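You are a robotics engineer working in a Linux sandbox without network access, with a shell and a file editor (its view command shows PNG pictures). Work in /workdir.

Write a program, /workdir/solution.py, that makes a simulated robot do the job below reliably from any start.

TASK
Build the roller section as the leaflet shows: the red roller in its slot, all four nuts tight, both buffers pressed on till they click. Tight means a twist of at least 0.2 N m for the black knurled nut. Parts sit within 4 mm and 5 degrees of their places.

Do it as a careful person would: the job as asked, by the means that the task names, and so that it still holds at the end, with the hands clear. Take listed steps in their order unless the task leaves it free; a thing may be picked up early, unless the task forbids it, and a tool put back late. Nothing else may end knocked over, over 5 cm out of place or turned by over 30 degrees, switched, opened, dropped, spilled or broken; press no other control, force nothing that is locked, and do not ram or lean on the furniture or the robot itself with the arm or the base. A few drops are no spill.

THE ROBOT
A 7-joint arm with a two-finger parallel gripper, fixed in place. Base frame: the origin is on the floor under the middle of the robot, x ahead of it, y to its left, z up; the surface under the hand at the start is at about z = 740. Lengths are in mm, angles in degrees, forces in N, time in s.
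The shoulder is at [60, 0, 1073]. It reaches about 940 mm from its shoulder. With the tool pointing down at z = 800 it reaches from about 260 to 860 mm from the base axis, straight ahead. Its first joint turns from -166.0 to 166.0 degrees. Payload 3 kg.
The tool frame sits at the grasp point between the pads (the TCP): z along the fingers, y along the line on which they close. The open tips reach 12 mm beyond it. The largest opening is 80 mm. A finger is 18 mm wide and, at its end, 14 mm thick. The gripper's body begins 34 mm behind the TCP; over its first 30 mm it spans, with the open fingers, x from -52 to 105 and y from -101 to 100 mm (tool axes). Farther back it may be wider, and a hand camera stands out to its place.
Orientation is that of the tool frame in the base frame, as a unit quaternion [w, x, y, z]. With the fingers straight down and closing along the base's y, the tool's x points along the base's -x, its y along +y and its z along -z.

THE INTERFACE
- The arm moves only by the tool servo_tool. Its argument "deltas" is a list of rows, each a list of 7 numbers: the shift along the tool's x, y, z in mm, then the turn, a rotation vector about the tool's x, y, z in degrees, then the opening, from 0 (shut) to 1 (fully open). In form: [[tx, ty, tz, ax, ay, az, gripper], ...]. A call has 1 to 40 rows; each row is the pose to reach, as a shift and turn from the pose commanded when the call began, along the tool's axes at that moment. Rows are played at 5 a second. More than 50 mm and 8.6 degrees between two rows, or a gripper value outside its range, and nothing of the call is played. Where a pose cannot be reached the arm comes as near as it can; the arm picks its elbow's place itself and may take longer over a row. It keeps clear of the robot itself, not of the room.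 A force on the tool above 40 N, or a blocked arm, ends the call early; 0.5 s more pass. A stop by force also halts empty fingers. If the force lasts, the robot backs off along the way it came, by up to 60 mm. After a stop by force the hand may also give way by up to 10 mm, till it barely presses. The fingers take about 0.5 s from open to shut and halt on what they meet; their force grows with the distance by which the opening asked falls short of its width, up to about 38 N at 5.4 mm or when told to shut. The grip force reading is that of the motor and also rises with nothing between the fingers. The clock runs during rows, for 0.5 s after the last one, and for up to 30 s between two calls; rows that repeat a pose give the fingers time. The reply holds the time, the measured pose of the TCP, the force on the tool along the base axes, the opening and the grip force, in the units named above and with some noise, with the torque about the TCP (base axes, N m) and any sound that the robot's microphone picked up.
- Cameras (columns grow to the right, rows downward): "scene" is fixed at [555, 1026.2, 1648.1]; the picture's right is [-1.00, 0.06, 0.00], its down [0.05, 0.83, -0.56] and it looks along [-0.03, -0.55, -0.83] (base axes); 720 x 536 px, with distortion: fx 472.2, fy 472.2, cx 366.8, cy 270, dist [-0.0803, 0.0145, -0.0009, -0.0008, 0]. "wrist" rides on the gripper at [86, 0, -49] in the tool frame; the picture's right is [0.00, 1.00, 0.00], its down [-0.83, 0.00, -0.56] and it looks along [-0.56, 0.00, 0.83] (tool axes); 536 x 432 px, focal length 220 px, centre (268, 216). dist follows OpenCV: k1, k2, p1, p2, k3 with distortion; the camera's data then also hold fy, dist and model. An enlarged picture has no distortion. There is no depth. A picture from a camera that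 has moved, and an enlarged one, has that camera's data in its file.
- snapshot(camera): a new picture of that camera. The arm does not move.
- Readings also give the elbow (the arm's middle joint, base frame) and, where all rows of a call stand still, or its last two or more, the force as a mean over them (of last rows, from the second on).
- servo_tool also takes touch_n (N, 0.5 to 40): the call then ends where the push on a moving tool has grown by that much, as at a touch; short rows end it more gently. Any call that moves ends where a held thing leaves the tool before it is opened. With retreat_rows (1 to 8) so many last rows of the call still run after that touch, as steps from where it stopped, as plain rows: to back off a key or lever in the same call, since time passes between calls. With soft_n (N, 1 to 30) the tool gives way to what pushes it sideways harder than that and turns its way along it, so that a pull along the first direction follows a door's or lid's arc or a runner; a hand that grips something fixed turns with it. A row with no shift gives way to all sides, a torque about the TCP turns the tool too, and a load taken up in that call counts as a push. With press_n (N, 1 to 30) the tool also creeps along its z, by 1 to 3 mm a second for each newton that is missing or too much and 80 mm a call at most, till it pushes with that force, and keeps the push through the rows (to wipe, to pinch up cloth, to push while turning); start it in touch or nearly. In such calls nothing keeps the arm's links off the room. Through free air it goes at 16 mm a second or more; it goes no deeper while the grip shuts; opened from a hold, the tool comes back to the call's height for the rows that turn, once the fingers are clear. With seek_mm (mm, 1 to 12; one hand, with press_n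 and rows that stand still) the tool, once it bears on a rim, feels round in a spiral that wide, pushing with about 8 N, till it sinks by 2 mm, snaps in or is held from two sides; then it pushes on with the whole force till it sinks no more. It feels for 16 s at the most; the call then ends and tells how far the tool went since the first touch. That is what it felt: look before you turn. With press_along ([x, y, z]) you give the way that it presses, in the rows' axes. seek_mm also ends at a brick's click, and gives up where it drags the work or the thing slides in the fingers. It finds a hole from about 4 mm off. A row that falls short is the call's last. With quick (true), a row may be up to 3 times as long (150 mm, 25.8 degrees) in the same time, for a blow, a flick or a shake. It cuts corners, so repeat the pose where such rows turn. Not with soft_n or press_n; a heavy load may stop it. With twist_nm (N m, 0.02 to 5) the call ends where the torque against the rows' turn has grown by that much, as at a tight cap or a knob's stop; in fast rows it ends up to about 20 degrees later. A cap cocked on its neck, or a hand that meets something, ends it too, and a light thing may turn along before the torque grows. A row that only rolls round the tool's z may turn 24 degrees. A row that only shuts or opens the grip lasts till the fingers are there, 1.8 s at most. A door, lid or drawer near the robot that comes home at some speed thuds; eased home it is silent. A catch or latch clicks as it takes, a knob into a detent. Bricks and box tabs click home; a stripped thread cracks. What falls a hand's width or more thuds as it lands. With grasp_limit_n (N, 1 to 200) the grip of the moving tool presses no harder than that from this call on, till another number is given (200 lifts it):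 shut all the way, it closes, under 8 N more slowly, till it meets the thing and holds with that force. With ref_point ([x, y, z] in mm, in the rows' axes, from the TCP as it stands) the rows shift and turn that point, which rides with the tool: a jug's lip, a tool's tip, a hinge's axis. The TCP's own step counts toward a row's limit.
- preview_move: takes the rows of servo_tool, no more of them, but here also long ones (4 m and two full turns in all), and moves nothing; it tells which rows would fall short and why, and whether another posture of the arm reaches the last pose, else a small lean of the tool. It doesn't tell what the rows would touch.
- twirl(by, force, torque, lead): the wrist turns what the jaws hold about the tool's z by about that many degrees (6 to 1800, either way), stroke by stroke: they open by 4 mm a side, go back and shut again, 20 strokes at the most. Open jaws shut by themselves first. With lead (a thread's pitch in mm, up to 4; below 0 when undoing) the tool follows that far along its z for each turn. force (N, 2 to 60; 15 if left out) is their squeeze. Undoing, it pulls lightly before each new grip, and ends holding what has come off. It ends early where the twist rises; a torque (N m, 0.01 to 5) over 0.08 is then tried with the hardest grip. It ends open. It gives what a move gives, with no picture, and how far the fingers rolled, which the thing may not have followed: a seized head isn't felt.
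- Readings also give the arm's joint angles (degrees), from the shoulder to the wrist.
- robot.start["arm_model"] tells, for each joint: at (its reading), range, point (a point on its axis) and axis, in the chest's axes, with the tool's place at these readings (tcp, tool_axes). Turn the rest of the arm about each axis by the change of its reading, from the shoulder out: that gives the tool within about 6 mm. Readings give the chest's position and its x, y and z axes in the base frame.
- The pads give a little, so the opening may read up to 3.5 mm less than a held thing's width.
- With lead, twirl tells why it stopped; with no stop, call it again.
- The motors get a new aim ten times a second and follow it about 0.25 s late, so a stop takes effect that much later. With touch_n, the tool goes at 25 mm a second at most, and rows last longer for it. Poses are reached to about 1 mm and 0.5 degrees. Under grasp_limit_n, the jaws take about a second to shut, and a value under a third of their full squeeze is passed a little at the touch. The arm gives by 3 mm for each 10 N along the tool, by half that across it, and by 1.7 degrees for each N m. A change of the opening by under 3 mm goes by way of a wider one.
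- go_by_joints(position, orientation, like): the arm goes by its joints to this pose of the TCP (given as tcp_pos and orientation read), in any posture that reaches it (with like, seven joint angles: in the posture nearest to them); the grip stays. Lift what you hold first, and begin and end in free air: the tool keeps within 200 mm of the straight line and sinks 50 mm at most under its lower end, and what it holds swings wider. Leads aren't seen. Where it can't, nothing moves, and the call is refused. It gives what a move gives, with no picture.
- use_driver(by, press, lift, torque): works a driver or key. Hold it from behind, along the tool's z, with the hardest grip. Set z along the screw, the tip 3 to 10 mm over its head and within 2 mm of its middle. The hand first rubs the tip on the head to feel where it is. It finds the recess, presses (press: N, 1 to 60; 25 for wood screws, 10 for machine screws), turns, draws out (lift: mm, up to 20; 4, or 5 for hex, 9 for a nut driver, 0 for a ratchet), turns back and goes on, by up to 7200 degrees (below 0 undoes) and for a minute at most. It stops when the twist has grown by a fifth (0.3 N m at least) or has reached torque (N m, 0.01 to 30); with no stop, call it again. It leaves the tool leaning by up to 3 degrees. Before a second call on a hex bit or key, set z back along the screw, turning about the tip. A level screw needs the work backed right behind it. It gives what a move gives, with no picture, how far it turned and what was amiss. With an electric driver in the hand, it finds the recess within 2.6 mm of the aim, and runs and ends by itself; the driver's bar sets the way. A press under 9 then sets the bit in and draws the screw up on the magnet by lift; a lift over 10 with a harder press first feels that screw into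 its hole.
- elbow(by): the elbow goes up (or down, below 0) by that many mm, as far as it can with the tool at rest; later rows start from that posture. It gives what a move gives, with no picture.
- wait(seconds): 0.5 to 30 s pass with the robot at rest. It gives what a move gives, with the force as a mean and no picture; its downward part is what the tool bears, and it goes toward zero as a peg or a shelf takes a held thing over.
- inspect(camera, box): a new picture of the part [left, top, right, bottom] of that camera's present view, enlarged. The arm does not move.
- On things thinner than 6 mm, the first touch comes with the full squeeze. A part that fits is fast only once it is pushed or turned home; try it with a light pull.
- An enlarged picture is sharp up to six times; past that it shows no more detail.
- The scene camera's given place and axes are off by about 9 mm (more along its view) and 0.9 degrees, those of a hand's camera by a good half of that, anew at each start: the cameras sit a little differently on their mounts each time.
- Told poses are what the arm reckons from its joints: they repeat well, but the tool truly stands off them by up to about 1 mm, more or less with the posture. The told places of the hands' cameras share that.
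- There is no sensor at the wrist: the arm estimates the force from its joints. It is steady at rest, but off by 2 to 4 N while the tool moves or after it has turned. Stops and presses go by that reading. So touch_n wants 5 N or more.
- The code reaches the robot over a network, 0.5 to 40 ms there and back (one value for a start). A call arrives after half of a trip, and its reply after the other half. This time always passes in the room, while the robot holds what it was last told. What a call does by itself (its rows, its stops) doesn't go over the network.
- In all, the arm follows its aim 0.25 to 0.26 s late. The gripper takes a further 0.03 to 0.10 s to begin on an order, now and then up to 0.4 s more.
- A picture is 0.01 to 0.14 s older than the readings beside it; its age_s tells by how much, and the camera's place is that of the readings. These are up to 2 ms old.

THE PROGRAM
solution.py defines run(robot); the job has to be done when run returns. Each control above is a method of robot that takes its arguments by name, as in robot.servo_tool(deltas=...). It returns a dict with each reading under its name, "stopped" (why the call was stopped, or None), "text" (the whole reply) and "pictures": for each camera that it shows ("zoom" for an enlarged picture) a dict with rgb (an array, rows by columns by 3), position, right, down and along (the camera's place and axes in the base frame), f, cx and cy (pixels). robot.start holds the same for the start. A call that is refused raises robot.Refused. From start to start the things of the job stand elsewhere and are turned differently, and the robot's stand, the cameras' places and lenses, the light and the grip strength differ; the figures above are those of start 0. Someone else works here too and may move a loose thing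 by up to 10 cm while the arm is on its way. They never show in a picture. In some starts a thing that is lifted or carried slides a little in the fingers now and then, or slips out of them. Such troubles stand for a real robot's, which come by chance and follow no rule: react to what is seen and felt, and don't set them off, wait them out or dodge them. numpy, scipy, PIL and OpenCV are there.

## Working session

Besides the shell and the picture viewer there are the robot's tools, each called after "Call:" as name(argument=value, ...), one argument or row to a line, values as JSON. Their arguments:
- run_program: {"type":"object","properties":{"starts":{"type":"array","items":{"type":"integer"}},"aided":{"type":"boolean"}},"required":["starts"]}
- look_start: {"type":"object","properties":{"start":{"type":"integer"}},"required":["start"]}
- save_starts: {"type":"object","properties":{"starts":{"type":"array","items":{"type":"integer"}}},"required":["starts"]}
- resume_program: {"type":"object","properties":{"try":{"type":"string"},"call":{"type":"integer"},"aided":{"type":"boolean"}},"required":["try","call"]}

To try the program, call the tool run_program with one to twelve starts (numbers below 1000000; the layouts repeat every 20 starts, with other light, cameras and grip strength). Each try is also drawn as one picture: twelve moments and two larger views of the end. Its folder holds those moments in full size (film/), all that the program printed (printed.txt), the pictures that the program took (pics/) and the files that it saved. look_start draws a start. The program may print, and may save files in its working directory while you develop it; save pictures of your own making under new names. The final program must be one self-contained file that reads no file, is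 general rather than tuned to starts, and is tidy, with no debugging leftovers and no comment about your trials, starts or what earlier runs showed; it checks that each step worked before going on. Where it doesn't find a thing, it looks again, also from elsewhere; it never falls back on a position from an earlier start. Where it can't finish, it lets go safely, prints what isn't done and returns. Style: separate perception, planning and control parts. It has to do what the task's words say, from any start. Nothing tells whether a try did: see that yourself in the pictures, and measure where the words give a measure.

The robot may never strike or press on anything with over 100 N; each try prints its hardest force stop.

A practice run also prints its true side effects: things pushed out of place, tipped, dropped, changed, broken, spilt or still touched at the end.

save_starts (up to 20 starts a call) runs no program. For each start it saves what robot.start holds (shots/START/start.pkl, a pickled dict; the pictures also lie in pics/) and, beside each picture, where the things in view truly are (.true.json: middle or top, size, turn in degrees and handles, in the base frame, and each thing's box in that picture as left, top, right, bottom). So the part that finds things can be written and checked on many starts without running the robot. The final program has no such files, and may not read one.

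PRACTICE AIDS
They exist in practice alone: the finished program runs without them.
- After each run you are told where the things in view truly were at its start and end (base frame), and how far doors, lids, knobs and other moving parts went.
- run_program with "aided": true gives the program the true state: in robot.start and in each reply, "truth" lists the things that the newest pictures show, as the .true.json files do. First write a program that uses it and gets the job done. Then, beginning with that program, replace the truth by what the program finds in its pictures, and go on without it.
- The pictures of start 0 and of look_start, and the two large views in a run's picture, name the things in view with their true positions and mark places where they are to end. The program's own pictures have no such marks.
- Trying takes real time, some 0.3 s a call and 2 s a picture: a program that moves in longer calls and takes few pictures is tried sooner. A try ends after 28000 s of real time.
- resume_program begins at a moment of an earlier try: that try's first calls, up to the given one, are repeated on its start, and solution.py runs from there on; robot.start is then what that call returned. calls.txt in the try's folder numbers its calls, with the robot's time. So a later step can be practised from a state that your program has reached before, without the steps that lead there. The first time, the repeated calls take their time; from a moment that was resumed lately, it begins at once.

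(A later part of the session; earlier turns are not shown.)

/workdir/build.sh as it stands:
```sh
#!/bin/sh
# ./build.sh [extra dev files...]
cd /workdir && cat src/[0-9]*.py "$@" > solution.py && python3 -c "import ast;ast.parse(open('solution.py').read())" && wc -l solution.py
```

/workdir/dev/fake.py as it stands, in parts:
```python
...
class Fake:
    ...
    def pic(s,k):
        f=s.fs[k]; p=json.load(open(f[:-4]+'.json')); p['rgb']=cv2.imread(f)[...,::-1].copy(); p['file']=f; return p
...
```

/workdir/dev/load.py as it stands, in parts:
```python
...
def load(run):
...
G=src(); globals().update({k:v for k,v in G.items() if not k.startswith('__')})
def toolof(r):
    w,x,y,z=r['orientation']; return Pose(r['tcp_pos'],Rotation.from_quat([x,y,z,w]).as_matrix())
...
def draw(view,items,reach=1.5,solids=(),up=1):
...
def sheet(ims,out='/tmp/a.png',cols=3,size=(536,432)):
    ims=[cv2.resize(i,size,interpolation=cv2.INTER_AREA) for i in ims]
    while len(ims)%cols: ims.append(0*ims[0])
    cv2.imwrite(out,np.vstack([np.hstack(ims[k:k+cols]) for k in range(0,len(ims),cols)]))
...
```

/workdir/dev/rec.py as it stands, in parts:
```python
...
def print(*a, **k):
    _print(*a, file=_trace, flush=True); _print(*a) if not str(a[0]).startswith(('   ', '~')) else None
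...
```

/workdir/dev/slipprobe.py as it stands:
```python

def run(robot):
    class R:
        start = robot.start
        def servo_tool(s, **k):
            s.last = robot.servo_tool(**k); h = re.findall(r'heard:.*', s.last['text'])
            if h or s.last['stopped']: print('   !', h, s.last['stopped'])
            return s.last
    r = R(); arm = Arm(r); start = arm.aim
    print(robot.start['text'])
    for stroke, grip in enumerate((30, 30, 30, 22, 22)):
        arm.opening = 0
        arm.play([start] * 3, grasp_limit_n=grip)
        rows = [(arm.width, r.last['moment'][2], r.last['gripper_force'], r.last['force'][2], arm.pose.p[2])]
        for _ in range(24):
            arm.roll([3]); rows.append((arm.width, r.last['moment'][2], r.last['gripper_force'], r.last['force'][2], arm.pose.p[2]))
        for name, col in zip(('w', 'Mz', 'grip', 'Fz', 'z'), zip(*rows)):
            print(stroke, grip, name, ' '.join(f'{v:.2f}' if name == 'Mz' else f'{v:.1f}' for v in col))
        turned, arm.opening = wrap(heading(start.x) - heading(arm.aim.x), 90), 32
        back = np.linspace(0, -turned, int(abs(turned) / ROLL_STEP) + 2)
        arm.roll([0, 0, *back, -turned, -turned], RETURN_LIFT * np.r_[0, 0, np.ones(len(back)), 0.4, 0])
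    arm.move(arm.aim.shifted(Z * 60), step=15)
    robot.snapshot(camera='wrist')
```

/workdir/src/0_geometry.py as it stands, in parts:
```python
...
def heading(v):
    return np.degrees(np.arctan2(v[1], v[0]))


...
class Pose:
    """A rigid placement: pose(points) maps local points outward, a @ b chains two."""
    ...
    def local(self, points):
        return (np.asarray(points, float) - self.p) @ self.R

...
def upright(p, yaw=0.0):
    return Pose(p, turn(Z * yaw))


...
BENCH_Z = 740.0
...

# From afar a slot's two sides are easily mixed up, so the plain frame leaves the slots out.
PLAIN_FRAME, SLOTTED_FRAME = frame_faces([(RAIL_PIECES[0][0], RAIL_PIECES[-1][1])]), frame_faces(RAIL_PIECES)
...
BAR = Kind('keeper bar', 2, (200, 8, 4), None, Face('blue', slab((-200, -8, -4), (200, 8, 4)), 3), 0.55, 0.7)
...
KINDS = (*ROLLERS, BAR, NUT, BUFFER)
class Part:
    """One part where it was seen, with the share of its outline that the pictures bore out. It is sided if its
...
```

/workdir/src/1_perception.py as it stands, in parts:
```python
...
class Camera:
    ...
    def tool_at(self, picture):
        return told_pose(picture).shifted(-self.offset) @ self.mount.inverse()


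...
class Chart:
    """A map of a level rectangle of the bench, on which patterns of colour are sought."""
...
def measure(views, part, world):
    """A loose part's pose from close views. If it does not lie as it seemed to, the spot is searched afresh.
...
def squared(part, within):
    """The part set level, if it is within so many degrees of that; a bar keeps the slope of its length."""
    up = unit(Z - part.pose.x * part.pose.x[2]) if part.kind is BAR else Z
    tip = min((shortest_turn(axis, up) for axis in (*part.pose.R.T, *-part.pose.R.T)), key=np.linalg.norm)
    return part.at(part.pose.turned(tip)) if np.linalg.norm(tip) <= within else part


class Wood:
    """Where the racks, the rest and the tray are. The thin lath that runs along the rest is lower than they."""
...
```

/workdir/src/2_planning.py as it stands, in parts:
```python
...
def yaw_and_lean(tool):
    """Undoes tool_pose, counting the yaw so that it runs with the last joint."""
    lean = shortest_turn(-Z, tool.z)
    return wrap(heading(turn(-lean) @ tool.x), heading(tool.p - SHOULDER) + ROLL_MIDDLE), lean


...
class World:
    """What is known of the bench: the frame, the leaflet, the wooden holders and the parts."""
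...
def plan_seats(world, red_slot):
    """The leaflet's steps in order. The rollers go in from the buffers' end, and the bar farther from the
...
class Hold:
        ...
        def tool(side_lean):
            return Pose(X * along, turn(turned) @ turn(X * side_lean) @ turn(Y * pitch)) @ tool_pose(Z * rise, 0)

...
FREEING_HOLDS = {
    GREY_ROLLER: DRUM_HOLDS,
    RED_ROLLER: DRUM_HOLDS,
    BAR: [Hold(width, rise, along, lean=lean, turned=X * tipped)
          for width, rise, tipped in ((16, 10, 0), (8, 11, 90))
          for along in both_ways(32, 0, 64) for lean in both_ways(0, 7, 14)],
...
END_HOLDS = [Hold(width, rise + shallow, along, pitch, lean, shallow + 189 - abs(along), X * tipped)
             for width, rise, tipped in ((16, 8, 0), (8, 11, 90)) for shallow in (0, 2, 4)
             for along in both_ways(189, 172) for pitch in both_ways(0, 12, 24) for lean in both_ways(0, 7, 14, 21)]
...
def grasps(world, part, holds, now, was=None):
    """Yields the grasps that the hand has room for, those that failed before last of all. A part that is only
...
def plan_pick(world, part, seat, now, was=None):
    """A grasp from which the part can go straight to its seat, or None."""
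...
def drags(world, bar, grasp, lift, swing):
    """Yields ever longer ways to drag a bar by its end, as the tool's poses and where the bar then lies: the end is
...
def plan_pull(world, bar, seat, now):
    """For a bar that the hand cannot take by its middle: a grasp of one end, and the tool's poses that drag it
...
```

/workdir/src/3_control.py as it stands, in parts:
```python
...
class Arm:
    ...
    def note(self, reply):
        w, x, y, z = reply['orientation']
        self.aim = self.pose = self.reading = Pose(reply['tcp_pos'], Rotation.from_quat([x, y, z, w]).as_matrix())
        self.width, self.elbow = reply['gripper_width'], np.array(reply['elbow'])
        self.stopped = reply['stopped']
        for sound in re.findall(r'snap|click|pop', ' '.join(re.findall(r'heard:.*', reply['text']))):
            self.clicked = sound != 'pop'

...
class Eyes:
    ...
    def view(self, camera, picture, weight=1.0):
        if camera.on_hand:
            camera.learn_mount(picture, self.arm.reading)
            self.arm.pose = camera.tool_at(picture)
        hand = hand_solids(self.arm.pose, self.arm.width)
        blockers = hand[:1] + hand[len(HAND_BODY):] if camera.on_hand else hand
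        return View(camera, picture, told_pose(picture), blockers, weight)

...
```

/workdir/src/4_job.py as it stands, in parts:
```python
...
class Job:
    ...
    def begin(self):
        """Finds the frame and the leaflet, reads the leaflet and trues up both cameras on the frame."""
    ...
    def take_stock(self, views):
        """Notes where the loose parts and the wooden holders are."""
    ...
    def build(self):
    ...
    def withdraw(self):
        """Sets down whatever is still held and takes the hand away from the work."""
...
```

```bash
cd /workdir && sed -n 470,505p src/2_planning.py; cat dev/e6.py | head -40; cat dev/lib0.py | head -40; ls runs/*_start{3,23,43,63,83,103,123,143,163,203,243}/state_*.pkl 2>/dev/null | tail -22; ls runs/084_start930203/pics | tail -32 | tr '\n' ' '; awk '$2>330 && $2<560' runs/084_start930203/calls.txt | awk '{printf "%s:%s%s ",$1,$2,substr($4,1,2)}'
```

```text
    for distance in range(0, 300, 15):
        pull = unit(level(way)) * distance
        pulled, heel = lifted.shifted(pull), bar.pose.p - BAR.half[0] * way + pull
        if not clear(pulled):
            return
        swung = pulled.turned(Z * swing, heel)
        lowered = swung.shifted(Z * (2 - lift))
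        spine = np.linspace(heel, swung(Z * 8), 60)
        shadow = level(spine) + Z * (BENCH_Z + 18)
        if distance < 30 or any(solid.distance(shadow).min() < BAR.half[1] + 2 for solid in small):
            continue
        lying = bar.pose.shifted(pull * (1 - 15 / distance)).turned(Z * swing, heel)
        if not swing:
            yield [lifted, pulled], lying
        elif clear(swung, lowered) and all(thing.distance(spine).min() > 3 for thing in (*solids, world.wood)):
            yield [lifted, pulled, swung, lowered], lying


def plan_toppling(world, bar, grasp, tool, lying):
    """The tool's poses that raise the end of a bar on edge and tip it over, away from the leaflet if there is room."""
    way, solids = lying.x * np.sign(lying.local(tool.p)[0]), world.solids(without=bar)
    forward = np.sign(np.cross(Z, way) @ world.leaflet.y)
    for roll, rise in itertools.product((40 * forward, -40 * forward), (20, 26, 34)):
        spine = unit(2 * BAR.half[0] * way + Z * rise)
        rolled = tool.turned(spine * (roll + angle_about(way, tool.z, -Z)), tool(Z * 11)).shifted(Z * rise)
        if world.clearance(rolled, grasp.opening, solids) > 0:
            return [tool.shifted(Z * rise), rolled]
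    return None


def plan_pull(world, bar, seat, now):
    """For a bar that the hand cannot take by its middle: a grasp of one end, and the tool's poses that drag it
    into the open and, if it stands on edge, tip it over. None if there is no such way."""
    ends, on_edge = list(itertools.islice(grasps(world, bar, END_HOLDS, now), 6)), abs(bar.pose.z[2]) < 0.7
    for (lift, swing), grasp in itertools.product(((2, 0), (50, 12), (50, -12)), ends):
from fake import *
ims=[]
for run,n,cs in (('073_start52066',52066,(113,115)),('072_start267',267,(112,114))):
    r=Fake('/workdir/runs/'+run,n); j=Job(r); j.begin(); w=j.world
    R=[p for p in w.loose if p.kind is GREY_ROLLER]
    print(run,[(p.pose.p,p.pose.y,round(p.seen,2)) for p in R])
    T=np.array([827,170,770.]) if n!=267 else np.array([705,-464,770.])
    V=[]
    for c in cs:
        p=r.pic(r.pc.index(c)); cam=j.eyes.wrist; j.arm.reading=cam.tool_at(p); V.append(j.eyes.view(cam,p))
    part=min(R,key=lambda p:np.linalg.norm((V[0].project(p.pose.p)-V[0].size/2)))
    w.loose=[p for p in w.loose if p.kind not in ROLLERS or p is part]; w.fitted=[s.part for s in j.seats[:4]]
    f=measure(V,part,w); print('measured',f.pose.p,f.pose.y,f.seen); part.pose=f.pose
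    ims+=[draw(v,[(f.pose,f.kind.faces)]) for v in V]
    print(plan_pick(w,part,j.seats[4],j.arm.pose))
    for tool,hold in ranked(part,CARRYING_HOLDS[part.kind],j.arm.pose)[:6]:
        a=posture(tool); skin,keep=hand_skin(80)
        print(tool.p,yaw_and_lean(tool),a and a[2:],[round(w.clearance(backed(tool,b),80,w.solids(without=part)),1) for b in (0,12,35,70)],w.wood.distance(tool(skin)).min())
sheet(ims,cols=4,size=(480,387))
import numpy as np, cv2, time, pickle
from scipy.spatial.transform import Rotation as Rot
np.set_printoptions(precision=2,suppress=True,linewidth=200)
Z=np.array([0,0,1.])
def rot(axis,deg): return Rot.from_rotvec(np.asarray(axis,float)*np.radians(deg)).as_matrix()
def down(yaw):
    "tool x points along heading yaw"
    x=np.array([np.cos(np.radians(yaw)),np.sin(np.radians(yaw)),0]); return np.column_stack([x,np.cross(-Z,x),-Z])
class Arm:
    def __init__(s,robot):
        s.robot=robot; s.take(robot.start); s.grip=s.r['gripper_width']/80; s.sync()
    def take(s,r):
        s.r=r; q=r['orientation']; s.p=np.array(r['tcp_pos'],float); s.R=Rot.from_quat([*q[1:],q[0]]).as_matrix(); return r
    def sync(s): s.cp,s.cR=s.p.copy(),s.R.copy()
    def rows(s,p,R,grip,step,turn):
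        d=s.cR.T@(p-s.cp); w=Rot.from_matrix(s.cR.T@R).as_rotvec(degrees=True)
        n=max(1,int(np.ceil(max(np.linalg.norm(d)/step,np.linalg.norm(w)/turn))))
        return [[*(d*k/n),*(w*k/n),grip] for k in range(1,n+1)]
    def move(s,p=None,R=None,grip=None,step=40,turn=8,hold=0,say=True,**kw):
        p=s.cp if p is None else np.array(p,float); R=s.cR if R is None else R
        if grip is not None: s.grip=grip
        rows=s.rows(p,R,min(1,s.grip),step,turn); rows+=[rows[-1]]*hold
        t=time.time()
        r=s.take(s.robot.servo_tool(deltas=[[float(x) for x in w] for w in rows],**kw))
        if say: print('move',p,'err',s.p-p,'F',r['force'],'w',r['gripper_width'],r['gripper_force'],'q3 %.0f'%r['joint angles'][2],'t',r['clock'],extra(r))
        if r['stopped'] or kw: s.sync()
        else: s.cp,s.cR=p,R
        return r
def extra(r):
    return [l for l in r['text'].split('\n') if l.split(':')[0] not in ('clock','tcp_pos','orientation','force','moment','gripper_width','gripper_force','joint angles','elbow','chest position','chest axes') and not l.startswith('joints allow')]
def proj(c,P):
    X=(np.atleast_2d(P)-c['position'])@np.array([c['right'],c['down'],c['along']]).T
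    x=X[:,:2]/X[:,2:]
    if 'dist' in c:
        k1,k2,p1,p2,k3=c['dist']; r2=(x**2).sum(1,keepdims=True); a,b=x[:,:1],x[:,1:]
        x=x*(1+k1*r2+k2*r2**2)+np.hstack([2*p1*a*b+p2*(r2+2*a*a),p1*(r2+2*b*b)+2*p2*a*b])
    return x*c['f']+[c['cx'],c['cy']]
def zoom(robot,cam,c,P,mag):
    H,W=c['rgb'].shape[:2]; u,v=proj(c,P)[0]; w,h=W/mag/2,H/mag/2
    u=np.clip(u,w,W-w); v=np.clip(v,h,H-h)
runs/043_start23/state_164.pkl
runs/043_start23/state_223.pkl
runs/043_start23/state_248.pkl
runs/043_start23/state_267.pkl
runs/043_start23/state_29.pkl
runs/043_start23/state_49.pkl
runs/043_start23/state_69.pkl
runs/043_start23/state_89.pkl
runs/052_start143/state_108.pkl
runs/052_start143/state_1106.pkl
runs/052_start143/state_1132.pkl
runs/052_start143/state_144.pkl
runs/052_start143/state_196.pkl
runs/052_start143/state_221.pkl
runs/052_start143/state_262.pkl
runs/052_start143/state_28.pkl
runs/052_start143/state_364.pkl
runs/052_start143/state_48.pkl
runs/052_start143/state_639.pkl
runs/052_start143/state_68.pkl
runs/052_start143/state_783.pkl
runs/052_start143/state_88.pkl
412_wrist.json 412_wrist.png 413_zoom.json 413_zoom.png 414_zoom.json 414_zoom.png 416_wrist.json 416_wrist.png 417_zoom.json 417_zoom.png 418_zoom.json 418_zoom.png 422_wrist.json 422_wrist.png 425_wrist.json 425_wrist.png 427_wrist.json 427_wrist.png 428_scene.json 428_scene.png 431_wrist.json 431_wrist.png 432_zoom.json 432_zoom.png 433_zoom.json 433_zoom.png 435_wrist.json 435_wrist.png 436_zoom.json 436_zoom.png 437_zoom.json 437_zoom.png 172:330.3se 173:332.2se 174:333.6se 175:335.8se 176:337.7se 177:339.1se 178:341.1se 179:343.2se 180:344.6se 181:346.8se 182:348.9se 183:350.2se 184:352.5se 185:354.6se 186:355.9se 187:357.7se 188:360.0se 189:360.0sn 190:360.1in 191:360.1in 192:361.9se 193:362.0sn 194:362.0in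 195:362.0in 196:365.8se 197:368.5se 198:368.5sn 199:371.0se 200:372.3se 201:374.1se 202:375.8se 203:378.1se 204:379.2se 205:381.4se 206:385.6se 207:385.7sn 208:388.2se 209:388.3sn 210:392.3se 211:392.3sn 212:393.7sn 213:406.5se 214:406.5sn 215:406.6in 216:406.6in 217:408.6se 218:408.7sn 219:408.7in 220:408.8in 221:422.2se 222:424.9se 223:424.9sn 224:427.3se 225:428.7se 226:429.6se 227:437.9se 228:439.3se 229:441.2se 230:447.0se 231:447.0sn 232:450.6se 233:450.6sn 234:453.2se 235:453.2sn 236:454.7sn 237:467.2se 238:468.1el 239:468.2sn 240:468.2in 241:468.2in 242:470.1se 243:470.1sn 244:470.1in 245:470.2in 246:473.5se 247:476.1se 248:476.2sn 249:478.8se 250:480.1se 251:481.9se 252:483.6se 253:485.9se 254:487.0se 255:489.2se 256:493.4se 257:493.4sn 258:496.0se 259:496.0sn 260:500.0se 261:500.1sn 262:501.5sn 263:514.3se 264:514.3sn 265:514.4in 266:514.4in 267:516.2se 268:516.3sn 269:516.3in 270:516.4in 271:539.2se 272:540.3se 273:545.7se 274:545.7sn 275:549.3se 276:549.4sn 277:551.9se 278:552.0sn 279:553.3sn 
```

```bash
cd /workdir && sed -n 505,520p src/2_planning.py; cat dev/fake.py | head -50; cat > dev/g1.py <<'E'
from fake import *
import pickle
r=Fake('/workdir/runs/084_start930203',930203); j=Job(r); j.begin(); w=j.world
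def V(cs):
    out=[]
    for c in cs:
        p=r.pic(r.pc.index(c)); cam=j.eyes.wrist; j.arm.reading=cam.tool_at(p); out.append(j.eyes.view(cam,p))
    return out
w.fitted=[s.part for s in j.seats[:5]]
ov=V((274,276,278)); j.take_stock(ov)
print([(p.kind.name,p.pose.p,round(p.seen,2)) for p in w.loose])
bar=min((p for p in w.loose if p.kind is BAR),key=lambda p:np.linalg.norm(p.pose.p-(332,562,747)))
cv=V((264,265,266,268,269,270)); f=measure(cv,bar,w); bar.pose,bar.seen=f.pose,f.seen
print('bar',f.pose.p,f.pose.x,f.pose.z,f.seen, 'in frame',w.frame.local(f.pose([X*200,-X*200])),'leaflet',w.leaflet.local(f.pose([X*200,-X*200])))
sheet([draw(v,[(f.pose,f.kind.faces)]) for v in cv],cols=3,size=(480,387))
pickle.dump((w.frame,w.leaflet,[(KINDS.index(p.kind),p.pose,p.seen) for p in w.loose],w.wood,w.spots,j.arm.pose),open('/tmp/w203.pkl','wb'))
seat=j.seats[5]; now=j.arm.pose
print('pick',plan_pick(w,bar,seat,now))
print('freeing grasps',[(bar.pose.local(g.tool.p).round(),g.opening) for g in grasps(w,bar,FREEING_HOLDS[BAR],now)])
print('end grasps',[(bar.pose.local(g.tool.p).round(),g.opening) for g in itertools.islice(grasps(w,bar,END_HOLDS,now),12)])
E
cd dev && time python3 g1.py
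```

```text
    for (lift, swing), grasp in itertools.product(((2, 0), (50, 12), (50, -12)), ends):
        for stops, lying in drags(world, bar, grasp, lift, swing):
            flat = upright((*lying.p[:2], BENCH_Z + BAR.half[2]), heading(lying.x)) if on_edge else lying
            if plan_pick(world, Part(BAR, flat), seat, now, bar):
                toppling = plan_toppling(world, bar, grasp, stops[-1], lying) if on_edge else []
                if toppling is not None:
                    return grasp, stops + toppling
    return None


def within_reach(tool):
    """The pose, drawn towards the robot as far as is needed to reach it with ease."""
    outward = unit(level(tool.p - SHOULDER))
    nearer = (tool.shifted(-outward * by) for by in range(0, 400, 10))
    return next((pose for pose in nearer if posture(pose.shifted(outward * 10))), tool)

from load import *
import json
class Fake:
    "serves a clean run's pictures in order; moves are taken as done"
    class Refused(Exception): pass
    def __init__(s,run,start):
        s.start=pickle.load(open(f'/workdir/shots/{start}/start.pkl','rb'))
        calls=[l.split() for l in open(run+'/calls.txt')]
        s.pc=[int(c[0]) for c in calls if c[3] in('snapshot','inspect')]
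        s.fs=[f for f in sorted(glob.glob(run+'/pics/*.png')) if not os.path.basename(f).startswith('000')]
        s.k=0; s.tool=toolof(s.start); s.w=80.
    def pic(s,k):
        f=s.fs[k]; p=json.load(open(f[:-4]+'.json')); p['rgb']=cv2.imread(f)[...,::-1].copy(); p['file']=f; return p
    def seek(s,call): s.k=s.pc.index(call)
    def reply(s):
        x,y,z,w=Rotation.from_matrix(s.tool.R).as_quat()
        return dict(tcp_pos=s.tool.p,orientation=[w,x,y,z],gripper_width=s.w,elbow=posture(s.tool)[0],stopped=None,text='')
    def servo_tool(s,deltas,**k):
        r=deltas[-1]; s.tool=s.tool@Pose(r[:3],turn(np.array(r[3:6]))); s.w=r[6]*80; return s.reply()
    def elbow(s,by): return s.reply()
    def snapshot(s,camera):
        p=s.pic(s.k); assert camera in p['file'],(camera,p['file']); s.k+=1; return dict(pictures={camera:p})
    def inspect(s,camera,box):
        p=s.pic(s.k); assert 'zoom' in p['file'],p['file']; s.k+=1; return dict(pictures={'zoom':p})Traceback (most recent call last):
  File "/workdir/dev/g1.py", line 3, in <module>
    r=Fake('/workdir/runs/084_start930203',930203); j=Job(r); j.begin(); w=j.world
  File "/workdir/dev/fake.py", line 7, in __init__
    s.start=pickle.load(open(f'/workdir/shots/{start}/start.pkl','rb'))
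                        ~~~~^^^^^^^^^^^^^^^^^^^^^^^^^^^^^^^^^^^^^^^^^^
FileNotFoundError: [Errno 2] No such file or directory: '/workdir/shots/930203/start.pkl'

real	0m0.568s
user	0m0.665s
sys	0m0.078s
```

Call:
save_starts(
  starts=[930203],
)

```text
shots/930203: start.pkl, pics/000_scene.true.json, pics/000_wrist.true.json
```

```bash
cd /workdir/dev && time python3 g1.py
```

```text
[('keeper bar', array([388.23, 368.  , 759.42]), np.float64(1.0)), ('keeper bar', array([334.06, 557.93, 751.04]), np.float64(0.95)), ('nut', array([359.51, 708.18, 753.88]), np.float64(1.0)), ('nut', array([294.98, 682.21, 754.65]), np.float64(1.0)), ('nut', array([383.53, 670.12, 753.74]), np.float64(1.0)), ('nut', array([337.85, 611.25, 752.52]), np.float64(1.0)), ('buffer', array([321.03, 746.52, 768.09]), np.float64(1.0)), ('buffer', array([273.29, 729.1 , 768.89]), np.float64(1.0))]
bar [333.14 561.28 746.86] [ 0.67 -0.74  0.  ] [0.28 0.25 0.93] 0.8666666666666667 in frame [[ 47.68  82.24   7.32]
 [447.21  62.92   6.14]] leaflet [[ -20.   -125.59    6.22]
 [ 379.62 -143.      5.67]]
Traceback (most recent call last):
  File "/workdir/dev/g1.py", line 16, in <module>
    pickle.dump((w.frame,w.leaflet,[(KINDS.index(p.kind),p.pose,p.seen) for p in w.loose],w.wood,w.spots,j.arm.pose),open('/tmp/w203.pkl','wb'))
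    ~~~~~~~~~~~^^^^^^^^^^^^^^^^^^^^^^^^^^^^^^^^^^^^^^^^^^^^^^^^^^^^^^^^^^^^^^^^^^^^^^^^^^^^^^^^^^^^^^^^^^^^^^^^^^^^^^^^^^^^^^^^^^^^^^^^^^^^^^^^^
_pickle.PicklingError: Can't pickle <class 'Pose'>: attribute lookup Pose on builtins failed

real	0m39.673s
user	0m39.937s
sys	0m0.204s
```

```bash
cd /workdir/dev && python3 - <<'E'
s=open('g1.py').read()
i=s.index('pickle.dump'); k=s.index('\n',i)
s=s[:i]+"T=lambda P:(P.p,P.R)\npickle.dump((T(w.frame),T(w.leaflet),[(KINDS.index(p.kind),T(p.pose),p.seen) for p in w.loose],w.wood.gaps,w.spots,T(j.arm.pose)),open('/tmp/w203.pkl','wb'))"+s[k:]
open('g1.py','w').write(s)
E
time python3 g1.py
```

```text
[('keeper bar', array([388.23, 368.  , 759.42]), np.float64(1.0)), ('keeper bar', array([334.06, 557.93, 751.04]), np.float64(0.95)), ('nut', array([359.51, 708.18, 753.88]), np.float64(1.0)), ('nut', array([294.98, 682.21, 754.65]), np.float64(1.0)), ('nut', array([383.53, 670.12, 753.74]), np.float64(1.0)), ('nut', array([337.85, 611.25, 752.52]), np.float64(1.0)), ('buffer', array([321.03, 746.52, 768.09]), np.float64(1.0)), ('buffer', array([273.29, 729.1 , 768.89]), np.float64(1.0))]
bar [333.14 561.28 746.86] [ 0.67 -0.74  0.  ] [0.28 0.25 0.93] 0.8666666666666667 in frame [[ 47.68  82.24   7.32]
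 [447.21  62.92   6.14]] leaflet [[ -20.   -125.59    6.22]
 [ 379.62 -143.      5.67]]
pick None
freeing grasps []
end grasps [(array([-191.,   -4.,    9.]), np.float64(32.0)), (array([-191.,   -4.,   11.]), np.float64(32.0))]
real	0m50.638s
user	0m51.013s
sys	0m0.169s
```

View /tmp/a.png

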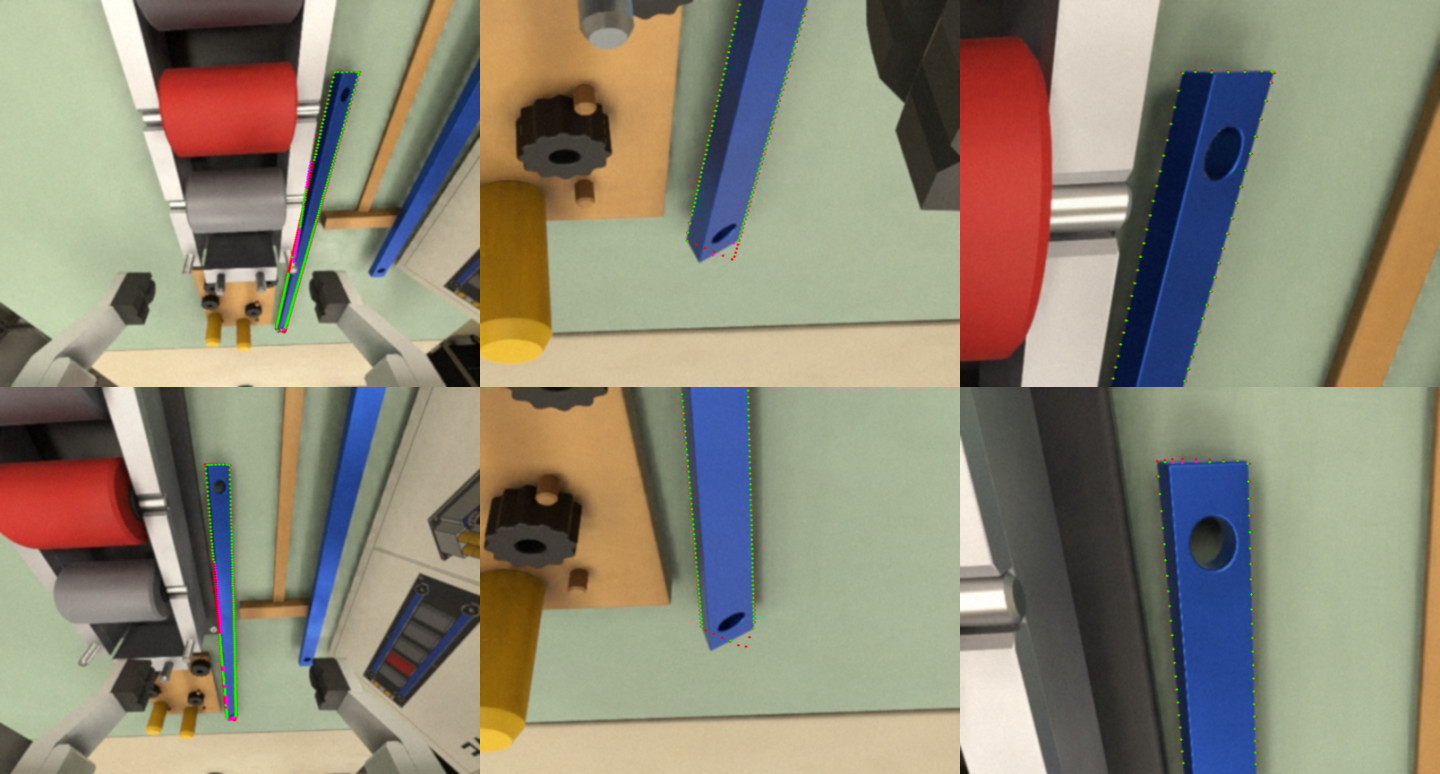

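```bash
cd /workdir/dev && cat > g2.py <<'E'
from load import *
import pickle
fr,lf,loose,gaps,spots,now=pickle.load(open('/tmp/w203.pkl','rb'))
def world():
    w=World(Pose(*fr),Pose(*lf)); w.loose=[Part(KINDS[k],Pose(*P),s) for k,P,s in loose]
    w.wood=Wood.__new__(Wood); w.wood.chart=Chart(w.frame,(620,400),3); w.wood.gaps=gaps; w.spots=spots
    seats=plan_seats(w,3); w.fitted=[s.part for s in seats[:5]]; return w,seats
now=Pose(*now)
if __name__=='__main__':
    w,seats=world(); bar=w.loose[1]; seat=seats[5]
    ends=list(itertools.islice(grasps(w,bar,END_HOLDS,now),6))
    for g in ends: print(g.tool.p,yaw_and_lean(g.tool))
    for lift,swing in ((2,0),(50,12),(50,-12),(50,20),(50,-20)):
        for stops,lying in drags(w,bar,ends[0],lift,swing):
            sq=squared(Part(BAR,lying),45)
            print(lift,swing,stops[-1].p,w.frame.local(lying.p),bool(plan_pick(w,Part(BAR,lying),seat,now,bar)),bool(plan_pick(w,sq,seat,now,bar)))
E
time python3 g2.py
```

```text
[204.83 702.91 756.15] (np.float64(312.33116331258634), array([-9.66, -7.43,  0.  ]))
[204.57 703.24 758.11] (np.float64(312.33116331258634), array([-9.66, -7.43,  0.  ]))
2 0 [184.67 725.12 758.15] [262.43  71.86   6.72] False False
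2 0 [174.59 736.23 758.15] [277.41  71.13   6.72] False False
2 0 [164.5  747.33 758.15] [292.4   70.41   6.71] False False
50 12 [130.17 664.17 758.15] [260.25 110.47   6.71] False True
50 12 [120.09 675.27 758.15] [275.23 109.75   6.7 ] False True
50 12 [110.01 686.38 758.15] [290.21 109.02   6.69] False True
50 20 [101.42 617.79 758.15] [254.34 135.6    6.7 ] False False
50 20 [ 91.34 628.9  758.15] [269.32 134.87   6.69] False True
50 20 [ 81.26 640.01 758.15] [284.31 134.15   6.69] False True
real	0m15.957s
user	0m16.185s
sys	0m0.059s
```

```bash
cd /workdir && python3 - <<'E'
p='src/2_planning.py'; s=open(p).read()
old="""            flat = upright((*lying.p[:2], BENCH_Z + BAR.half[2]), heading(lying.x)) if on_edge else lying
            if plan_pick(world, Part(BAR, flat), seat, now, bar):
"""
new="""            toppled = upright((*lying.p[:2], BENCH_Z + BAR.half[2]), heading(lying.x))
            if plan_pick(world, squared(Part(BAR, toppled if on_edge else lying), 46), seat, now, bar):
"""
assert s.count(old)==1; open(p,'w').write(s.replace(old,new))
f=open('dev/fake.py').read().replace('from load import *','import glob, os, pickle')
t=open('dev/load.py').read(); i=t.index('def toolof'); k=t.find('\ndef ',i+5)
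open('dev/res203.py','w').write('\n\n'+f+'\n'+t[i:k if k>0 else None]+'''

def run(robot):
    job = Job(Fake('/workdir/runs/084_start930203', 930203)); job.begin()
    job.arm.robot = job.eyes.robot = robot; job.arm.note(robot.start); job.troubles = (Trouble, robot.Refused)
    job.world.fitted = [s.part for s in job.seats[:5]]; job.way_made_for = job.seats[5]
    job.seats = job.seats[:7]; job.begin = job.survey
    try: job.build(); print('bars on')
    except job.troubles as t: print('stopped', t)
    job.withdraw()
''')
E
./build.sh && tail -22 dev/res203.py | head -12 && cd dev && cat > g3.py <<'E'
from g2 import *
w,seats=world(); t=time.time(); p=plan_pull(w,w.loose[1],seats[5],now); print(p and [s.p for s in p[1]],time.time()-t)
E
python3 g3.py; cd .. ; ./build.sh dev/res203.py; sed -n 255,257p runs/084_start930203/calls.txt
```

```text
1971 solution.py
    def reply(s):
        x,y,z,w=Rotation.from_matrix(s.tool.R).as_quat()
        return dict(tcp_pos=s.tool.p,orientation=[w,x,y,z],gripper_width=s.w,elbow=posture(s.tool)[0],stopped=None,text='')
    def servo_tool(s,deltas,**k):
        r=deltas[-1]; s.tool=s.tool@Pose(r[:3],turn(np.array(r[3:6]))); s.w=r[6]*80; return s.reply()
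    def elbow(s,by): return s.reply()
    def snapshot(s,camera):
        p=s.pic(s.k); assert camera in p['file'],(camera,p['file']); s.k+=1; return dict(pictures={camera:p})
    def inspect(s,camera,box):
        p=s.pic(s.k); assert 'zoom' in p['file'],p['file']; s.k+=1; return dict(pictures={'zoom':p})

def toolof(r):
2009 solution.py
255 489.2 s servo_tool
256 493.4 s servo_tool
257 493.4 s snapshot
Traceback (most recent call last):
  File "/workdir/dev/g3.py", line 2, in <module>
    w,seats=world(); t=time.time(); p=plan_pull(w,w.loose[1],seats[5],now); print(p and [s.p for s in p[1]],time.time()-t)
                       ^^^^
NameError: name 'time' is not defined. Did you forget to import 'time'?
```

```bash
cd /workdir && ./build.sh && cd dev && sed -i '1a import time' g3.py && python3 g3.py; cd .. ; cat dev/load.py | head -20; ./build.sh dev/res203.py; tail -16 solution.py
```

```text
1971 solution.py
[array([204.83, 702.91, 806.15]), array([184.67, 725.12, 806.15]), array([130.17, 664.17, 806.15]), array([130.17, 664.17, 758.15])] 12.902945756912231
import pickle,glob,cv2,os,sys,numpy as np
sys.path.insert(0,'/workdir/dev')
np.set_printoptions(precision=2,suppress=True,linewidth=200)
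def src():
    g={}
    for f in sorted(glob.glob('/workdir/src/[0-9]*.py')): exec(compile(open(f).read(),f,'exec'),g)
    return g
def load(run):
    "log with the pictures put back"
    run=run if '/' in run else glob.glob(f'/workdir/runs/{run}*')[0]
    log=pickle.load(open(run+'/log.pkl','rb'))
    files=sorted(glob.glob(run+'/pics/*.png'),key=lambda f:int(os.path.basename(f).split('_')[0]))
    files=[f for f in files if not os.path.basename(f).startswith('000')]
    n0=sum(len(r['pictures']) for _,_,r in log[1:]); files=files[len(files)-n0:]
    for k,p in log[0][2]['pictures'].items():
        f=f'{run}/pics/000_{k}.png'
        if os.path.exists(f): p['rgb']=cv2.imread(f)[...,::-1].copy()
    it=iter(files)
    for n,kw,r in log[1:]:
        for k,p in r['pictures'].items():
2009 solution.py
    def snapshot(s,camera):
        p=s.pic(s.k); assert camera in p['file'],(camera,p['file']); s.k+=1; return dict(pictures={camera:p})
    def inspect(s,camera,box):
        p=s.pic(s.k); assert 'zoom' in p['file'],p['file']; s.k+=1; return dict(pictures={'zoom':p})

def toolof(r):
    w,x,y,z=r['orientation']; return Pose(r['tcp_pos'],Rotation.from_quat([x,y,z,w]).as_matrix())

def run(robot):
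    job = Job(Fake('/workdir/runs/084_start930203', 930203)); job.begin()
    job.arm.robot = job.eyes.robot = robot; job.arm.note(robot.start); job.troubles = (Trouble, robot.Refused)
    job.world.fitted = [s.part for s in job.seats[:5]]; job.way_made_for = job.seats[5]
    job.seats = job.seats[:7]; job.begin = job.survey
    try: job.build(); print('bars on')
    except job.troubles as t: print('stopped', t)
    job.withdraw()
```

```bash
cd /workdir; ls; cat build.sh; diff -r src backup/src_074; cat dev/tidy.sh
```

```text
backup
build.sh
dev
pics
runs
shots
solution.py
src
start0
#!/bin/sh
# ./build.sh [extra dev files...]
cd /workdir && cat src/[0-9]*.py "$@" > solution.py && python3 -c "import ast;ast.parse(open('solution.py').read())" && wc -l solution.py
diff -r src/2_planning.py backup/src_074/2_planning.py
507,508c507,508
<             toppled = upright((*lying.p[:2], BENCH_Z + BAR.half[2]), heading(lying.x))
<             if plan_pick(world, squared(Part(BAR, toppled if on_edge else lying), 46), seat, now, bar):
---
>             flat = upright((*lying.p[:2], BENCH_Z + BAR.half[2]), heading(lying.x)) if on_edge else lying
>             if plan_pick(world, Part(BAR, flat), seat, now, bar):
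#!/bin/bash
cd /workdir; awk 'length>120{print FILENAME": "FNR}' solution.py; python3 - <<'E'
import ast,re,collections
s=open('solution.py').read(); t=ast.parse(s)
names=[n.name for n in ast.walk(t) if isinstance(n,(ast.FunctionDef,ast.ClassDef))]
for n in t.body:
    if isinstance(n,ast.Assign): names+=[m.id for tg in n.targets for m in ast.walk(tg) if isinstance(m,ast.Name)]
    if isinstance(n,(ast.Import,ast.ImportFrom)): names+=[a.asname or a.name for a in n.names]
print('used once:',[n for n in names if len(re.findall(r'\b'+n+r'\b',s))<2 and not n.startswith('__')])
E
grep -n -i " open(\|pickle\|truth\|trial\|start [0-9]\|debug\|TODO" solution.py
```

Call:
resume_program(
  try="084_start930203",
  call=256,
)

```text
start 930203: the program ran to its end; ended at 783 s after 146 calls; force stops 1, the hardest at 40 N; side effects: none; picture: runs/086_start930203/film.png
truly, at the start (base frame, mm): grey drum roller middle [695.0, 90.0, 770.0], turned 135.0 degrees; grey drum roller middle [599.0, 186.0, 770.0], turned 135.0 degrees; grey drum roller middle [827.0, 170.0, 770.0], turned 135.0 degrees; red brake roller middle [647.0, 138.0, 770.0], turned 135.0 degrees; grey drum roller middle [779.0, 218.0, 770.0], turned 135.0 degrees; blue keeper bar middle [436.0, 429.0, 758.0], turned 135.0 degrees; blue keeper bar middle [387.0, 369.0, 758.0], turned 135.0 degrees; black knurled nut middle [383.0, 671.0, 753.0], turned 135.0 degrees; black knurled nut middle [359.0, 709.0, 753.0], turned 135.0 degrees; yellow end buffer middle [320.0, 747.0, 768.0], turned 132.0 degrees; black knurled nut middle [337.0, 612.0, 753.0], turned 137.0 degrees; black knurled nut middle [294.0, 684.0, 753.0], turned 136.0 degrees; yellow end buffer middle [272.0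, 730.0, 768.0], turned 131.0 degrees; leaflet middle [297.0, 271.0, 873.0], turned 134.0 degrees
truly, at the end (base frame, mm): grey drum roller middle [650.0, 349.0, 782.0], turned 135.0 degrees; grey drum roller middle [604.0, 394.0, 782.0], turned 135.0 degrees; grey drum roller middle [560.0, 439.0, 782.0], turned 135.0 degrees; red brake roller middle [514.0, 484.0, 782.0], turned 135.0 degrees; grey drum roller middle [469.0, 529.0, 782.0], turned 135.0 degrees; blue keeper bar middle [592.0, 470.0, 791.0], turned 135.0 degrees; blue keeper bar middle [528.0, 406.0, 791.0], turned 135.0 degrees; black knurled nut middle [383.0, 671.0, 753.0], turned 135.0 degrees; black knurled nut middle [359.0, 709.0, 753.0], turned 135.0 degrees; yellow end buffer middle [320.0, 747.0, 768.0], turned 132.0 degrees; black knurled nut middle [337.0, 612.0, 753.0], turned 137.0 degrees; black knurled nut middle [294.0, 684.0, 753.0], turned 136.0 degrees; yellow end buffer middle [272.0, 730.0, 768.0], turned 131.0 degrees; leaflet middle [297.0, 271.0, 873.0], turned 134.0 degrees
bar 1: the keeper bar is not where it was
bars on
```

```bash
cd /workdir; cat runs/086_start930203/printed.txt | tail -20; grep -n -i "force\b\|stop" runs/086_start930203/calls.txt | tail -20; tail -5 runs/086_start930203/calls.txt; cat dev/res203.py
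```

```text
bar 1: the keeper bar is not where it was
bars on
398 778.4 s snapshot
399 778.5 s inspect
400 778.5 s inspect
401 778.5 s inspect
402 782.8 s servo_tool


import glob, os, pickle
import json
class Fake:
    "serves a clean run's pictures in order; moves are taken as done"
    class Refused(Exception): pass
    def __init__(s,run,start):
        s.start=pickle.load(open(f'/workdir/shots/{start}/start.pkl','rb'))
        calls=[l.split() for l in open(run+'/calls.txt')]
        s.pc=[int(c[0]) for c in calls if c[3] in('snapshot','inspect')]
        s.fs=[f for f in sorted(glob.glob(run+'/pics/*.png')) if not os.path.basename(f).startswith('000')]
        s.k=0; s.tool=toolof(s.start); s.w=80.
    def pic(s,k):
        f=s.fs[k]; p=json.load(open(f[:-4]+'.json')); p['rgb']=cv2.imread(f)[...,::-1].copy(); p['file']=f; return p
    def seek(s,call): s.k=s.pc.index(call)
    def reply(s):
        x,y,z,w=Rotation.from_matrix(s.tool.R).as_quat()
        return dict(tcp_pos=s.tool.p,orientation=[w,x,y,z],gripper_width=s.w,elbow=posture(s.tool)[0],stopped=None,text='')
    def servo_tool(s,deltas,**k):
        r=deltas[-1]; s.tool=s.tool@Pose(r[:3],turn(np.array(r[3:6]))); s.w=r[6]*80; return s.reply()
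    def elbow(s,by): return s.reply()
    def snapshot(s,camera):
        p=s.pic(s.k); assert camera in p['file'],(camera,p['file']); s.k+=1; return dict(pictures={camera:p})
    def inspect(s,camera,box):
        p=s.pic(s.k); assert 'zoom' in p['file'],p['file']; s.k+=1; return dict(pictures={'zoom':p})

def toolof(r):
    w,x,y,z=r['orientation']; return Pose(r['tcp_pos'],Rotation.from_quat([x,y,z,w]).as_matrix())

def run(robot):
    job = Job(Fake('/workdir/runs/084_start930203', 930203)); job.begin()
    job.arm.robot = job.eyes.robot = robot; job.arm.note(robot.start); job.troubles = (Trouble, robot.Refused)
    job.world.fitted = [s.part for s in job.seats[:5]]; job.way_made_for = job.seats[5]
    job.seats = job.seats[:7]; job.begin = job.survey
    try: job.build(); print('bars on')
    except job.troubles as t: print('stopped', t)
    job.withdraw()
```

View /workdir/runs/086_start930203/film.png

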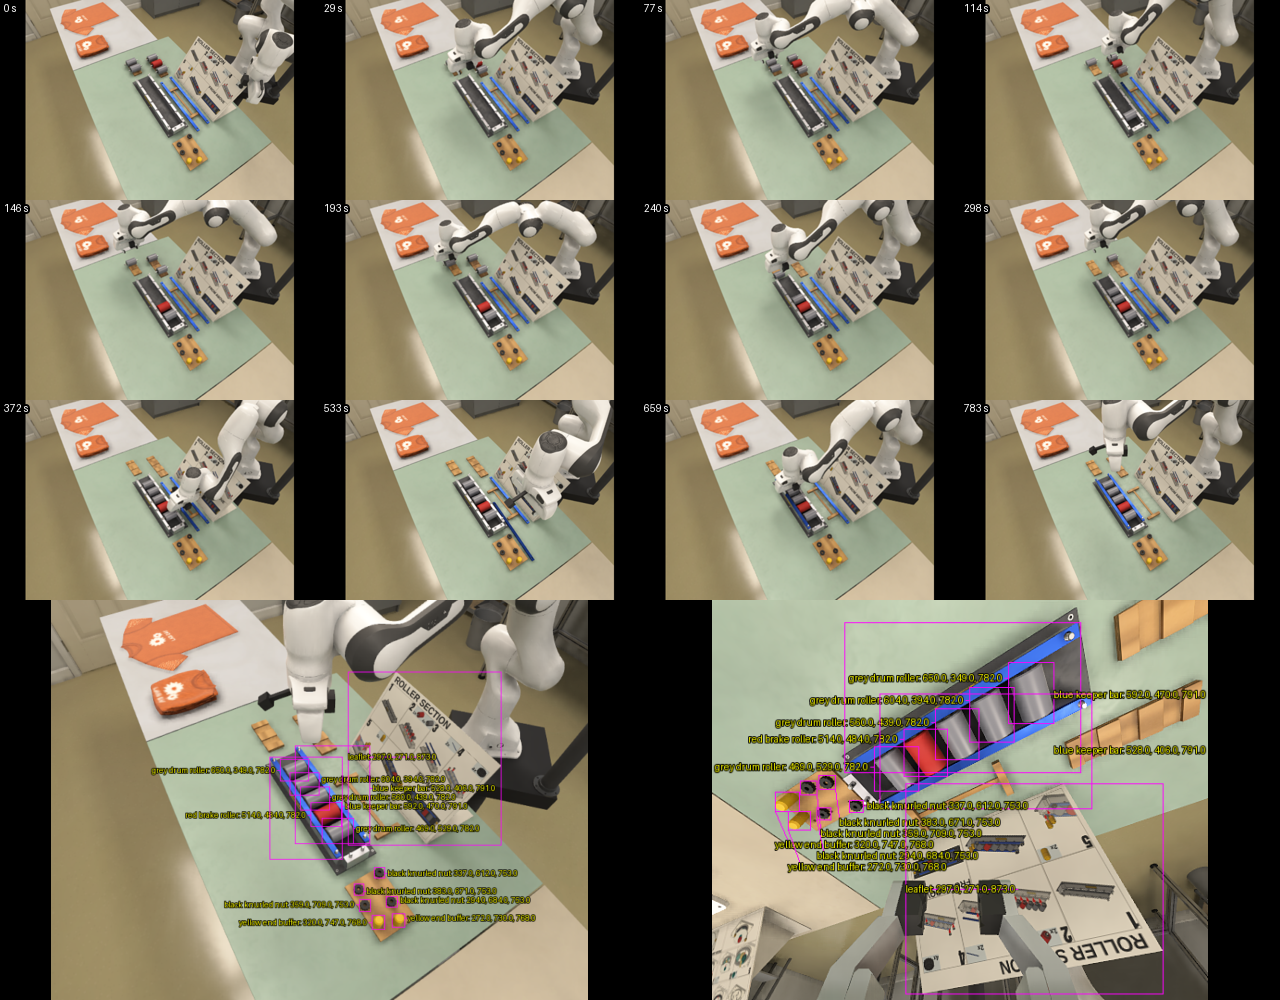

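```bash
cd /workdir; ./build.sh && dev/tidy.sh; cp solution.py backup/solution_087.py; rm -rf backup/src_087; cp -r src backup/src_087; diff solution.py backup/solution_074.py; tail -30 solution.py
```

```text
1971 solution.py
used once: []
1248,1249c1248,1249
<             toppled = upright((*lying.p[:2], BENCH_Z + BAR.half[2]), heading(lying.x))
<             if plan_pick(world, squared(Part(BAR, toppled if on_edge else lying), 46), seat, now, bar):
---
>             flat = upright((*lying.p[:2], BENCH_Z + BAR.half[2]), heading(lying.x)) if on_edge else lying
>             if plan_pick(world, Part(BAR, flat), seat, now, bar):
                print(f'{seat.name}: {trouble}')
                self.recover(seat)
                failures[seat] += 1
                if failures[seat] == ATTEMPTS:
                    raise Trouble(f'{seat.name} could not be fitted') from trouble

    def withdraw(self):
        """Sets down whatever is still held and takes the hand away from the work."""
        try:
            if self.grip:
                self.put_back()
            if self.world:
                self.travel(overview_poses(self.world.frame, False)[0])
        except self.troubles:
            if self.grip:
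                with contextlib.suppress(Trouble):
                    self.arm.feel(Pose((*self.arm.pose.p[:2], BENCH_Z), self.arm.pose.R), 5, 7)
                self.arm.set_fingers(self.grip.release)
            self.arm.feel(self.arm.pose.shifted(Z * 100), 10, 25)


def run(robot):
    job = Job(robot)
    try:
        job.build()
        print('The roller section is built.')
    except job.troubles as trouble:
        print(f'Stopped: {trouble}. Not done: {", ".join(seat.name for seat in job.pending()) or "everything"}.')
    finally:
        job.withdraw()
```

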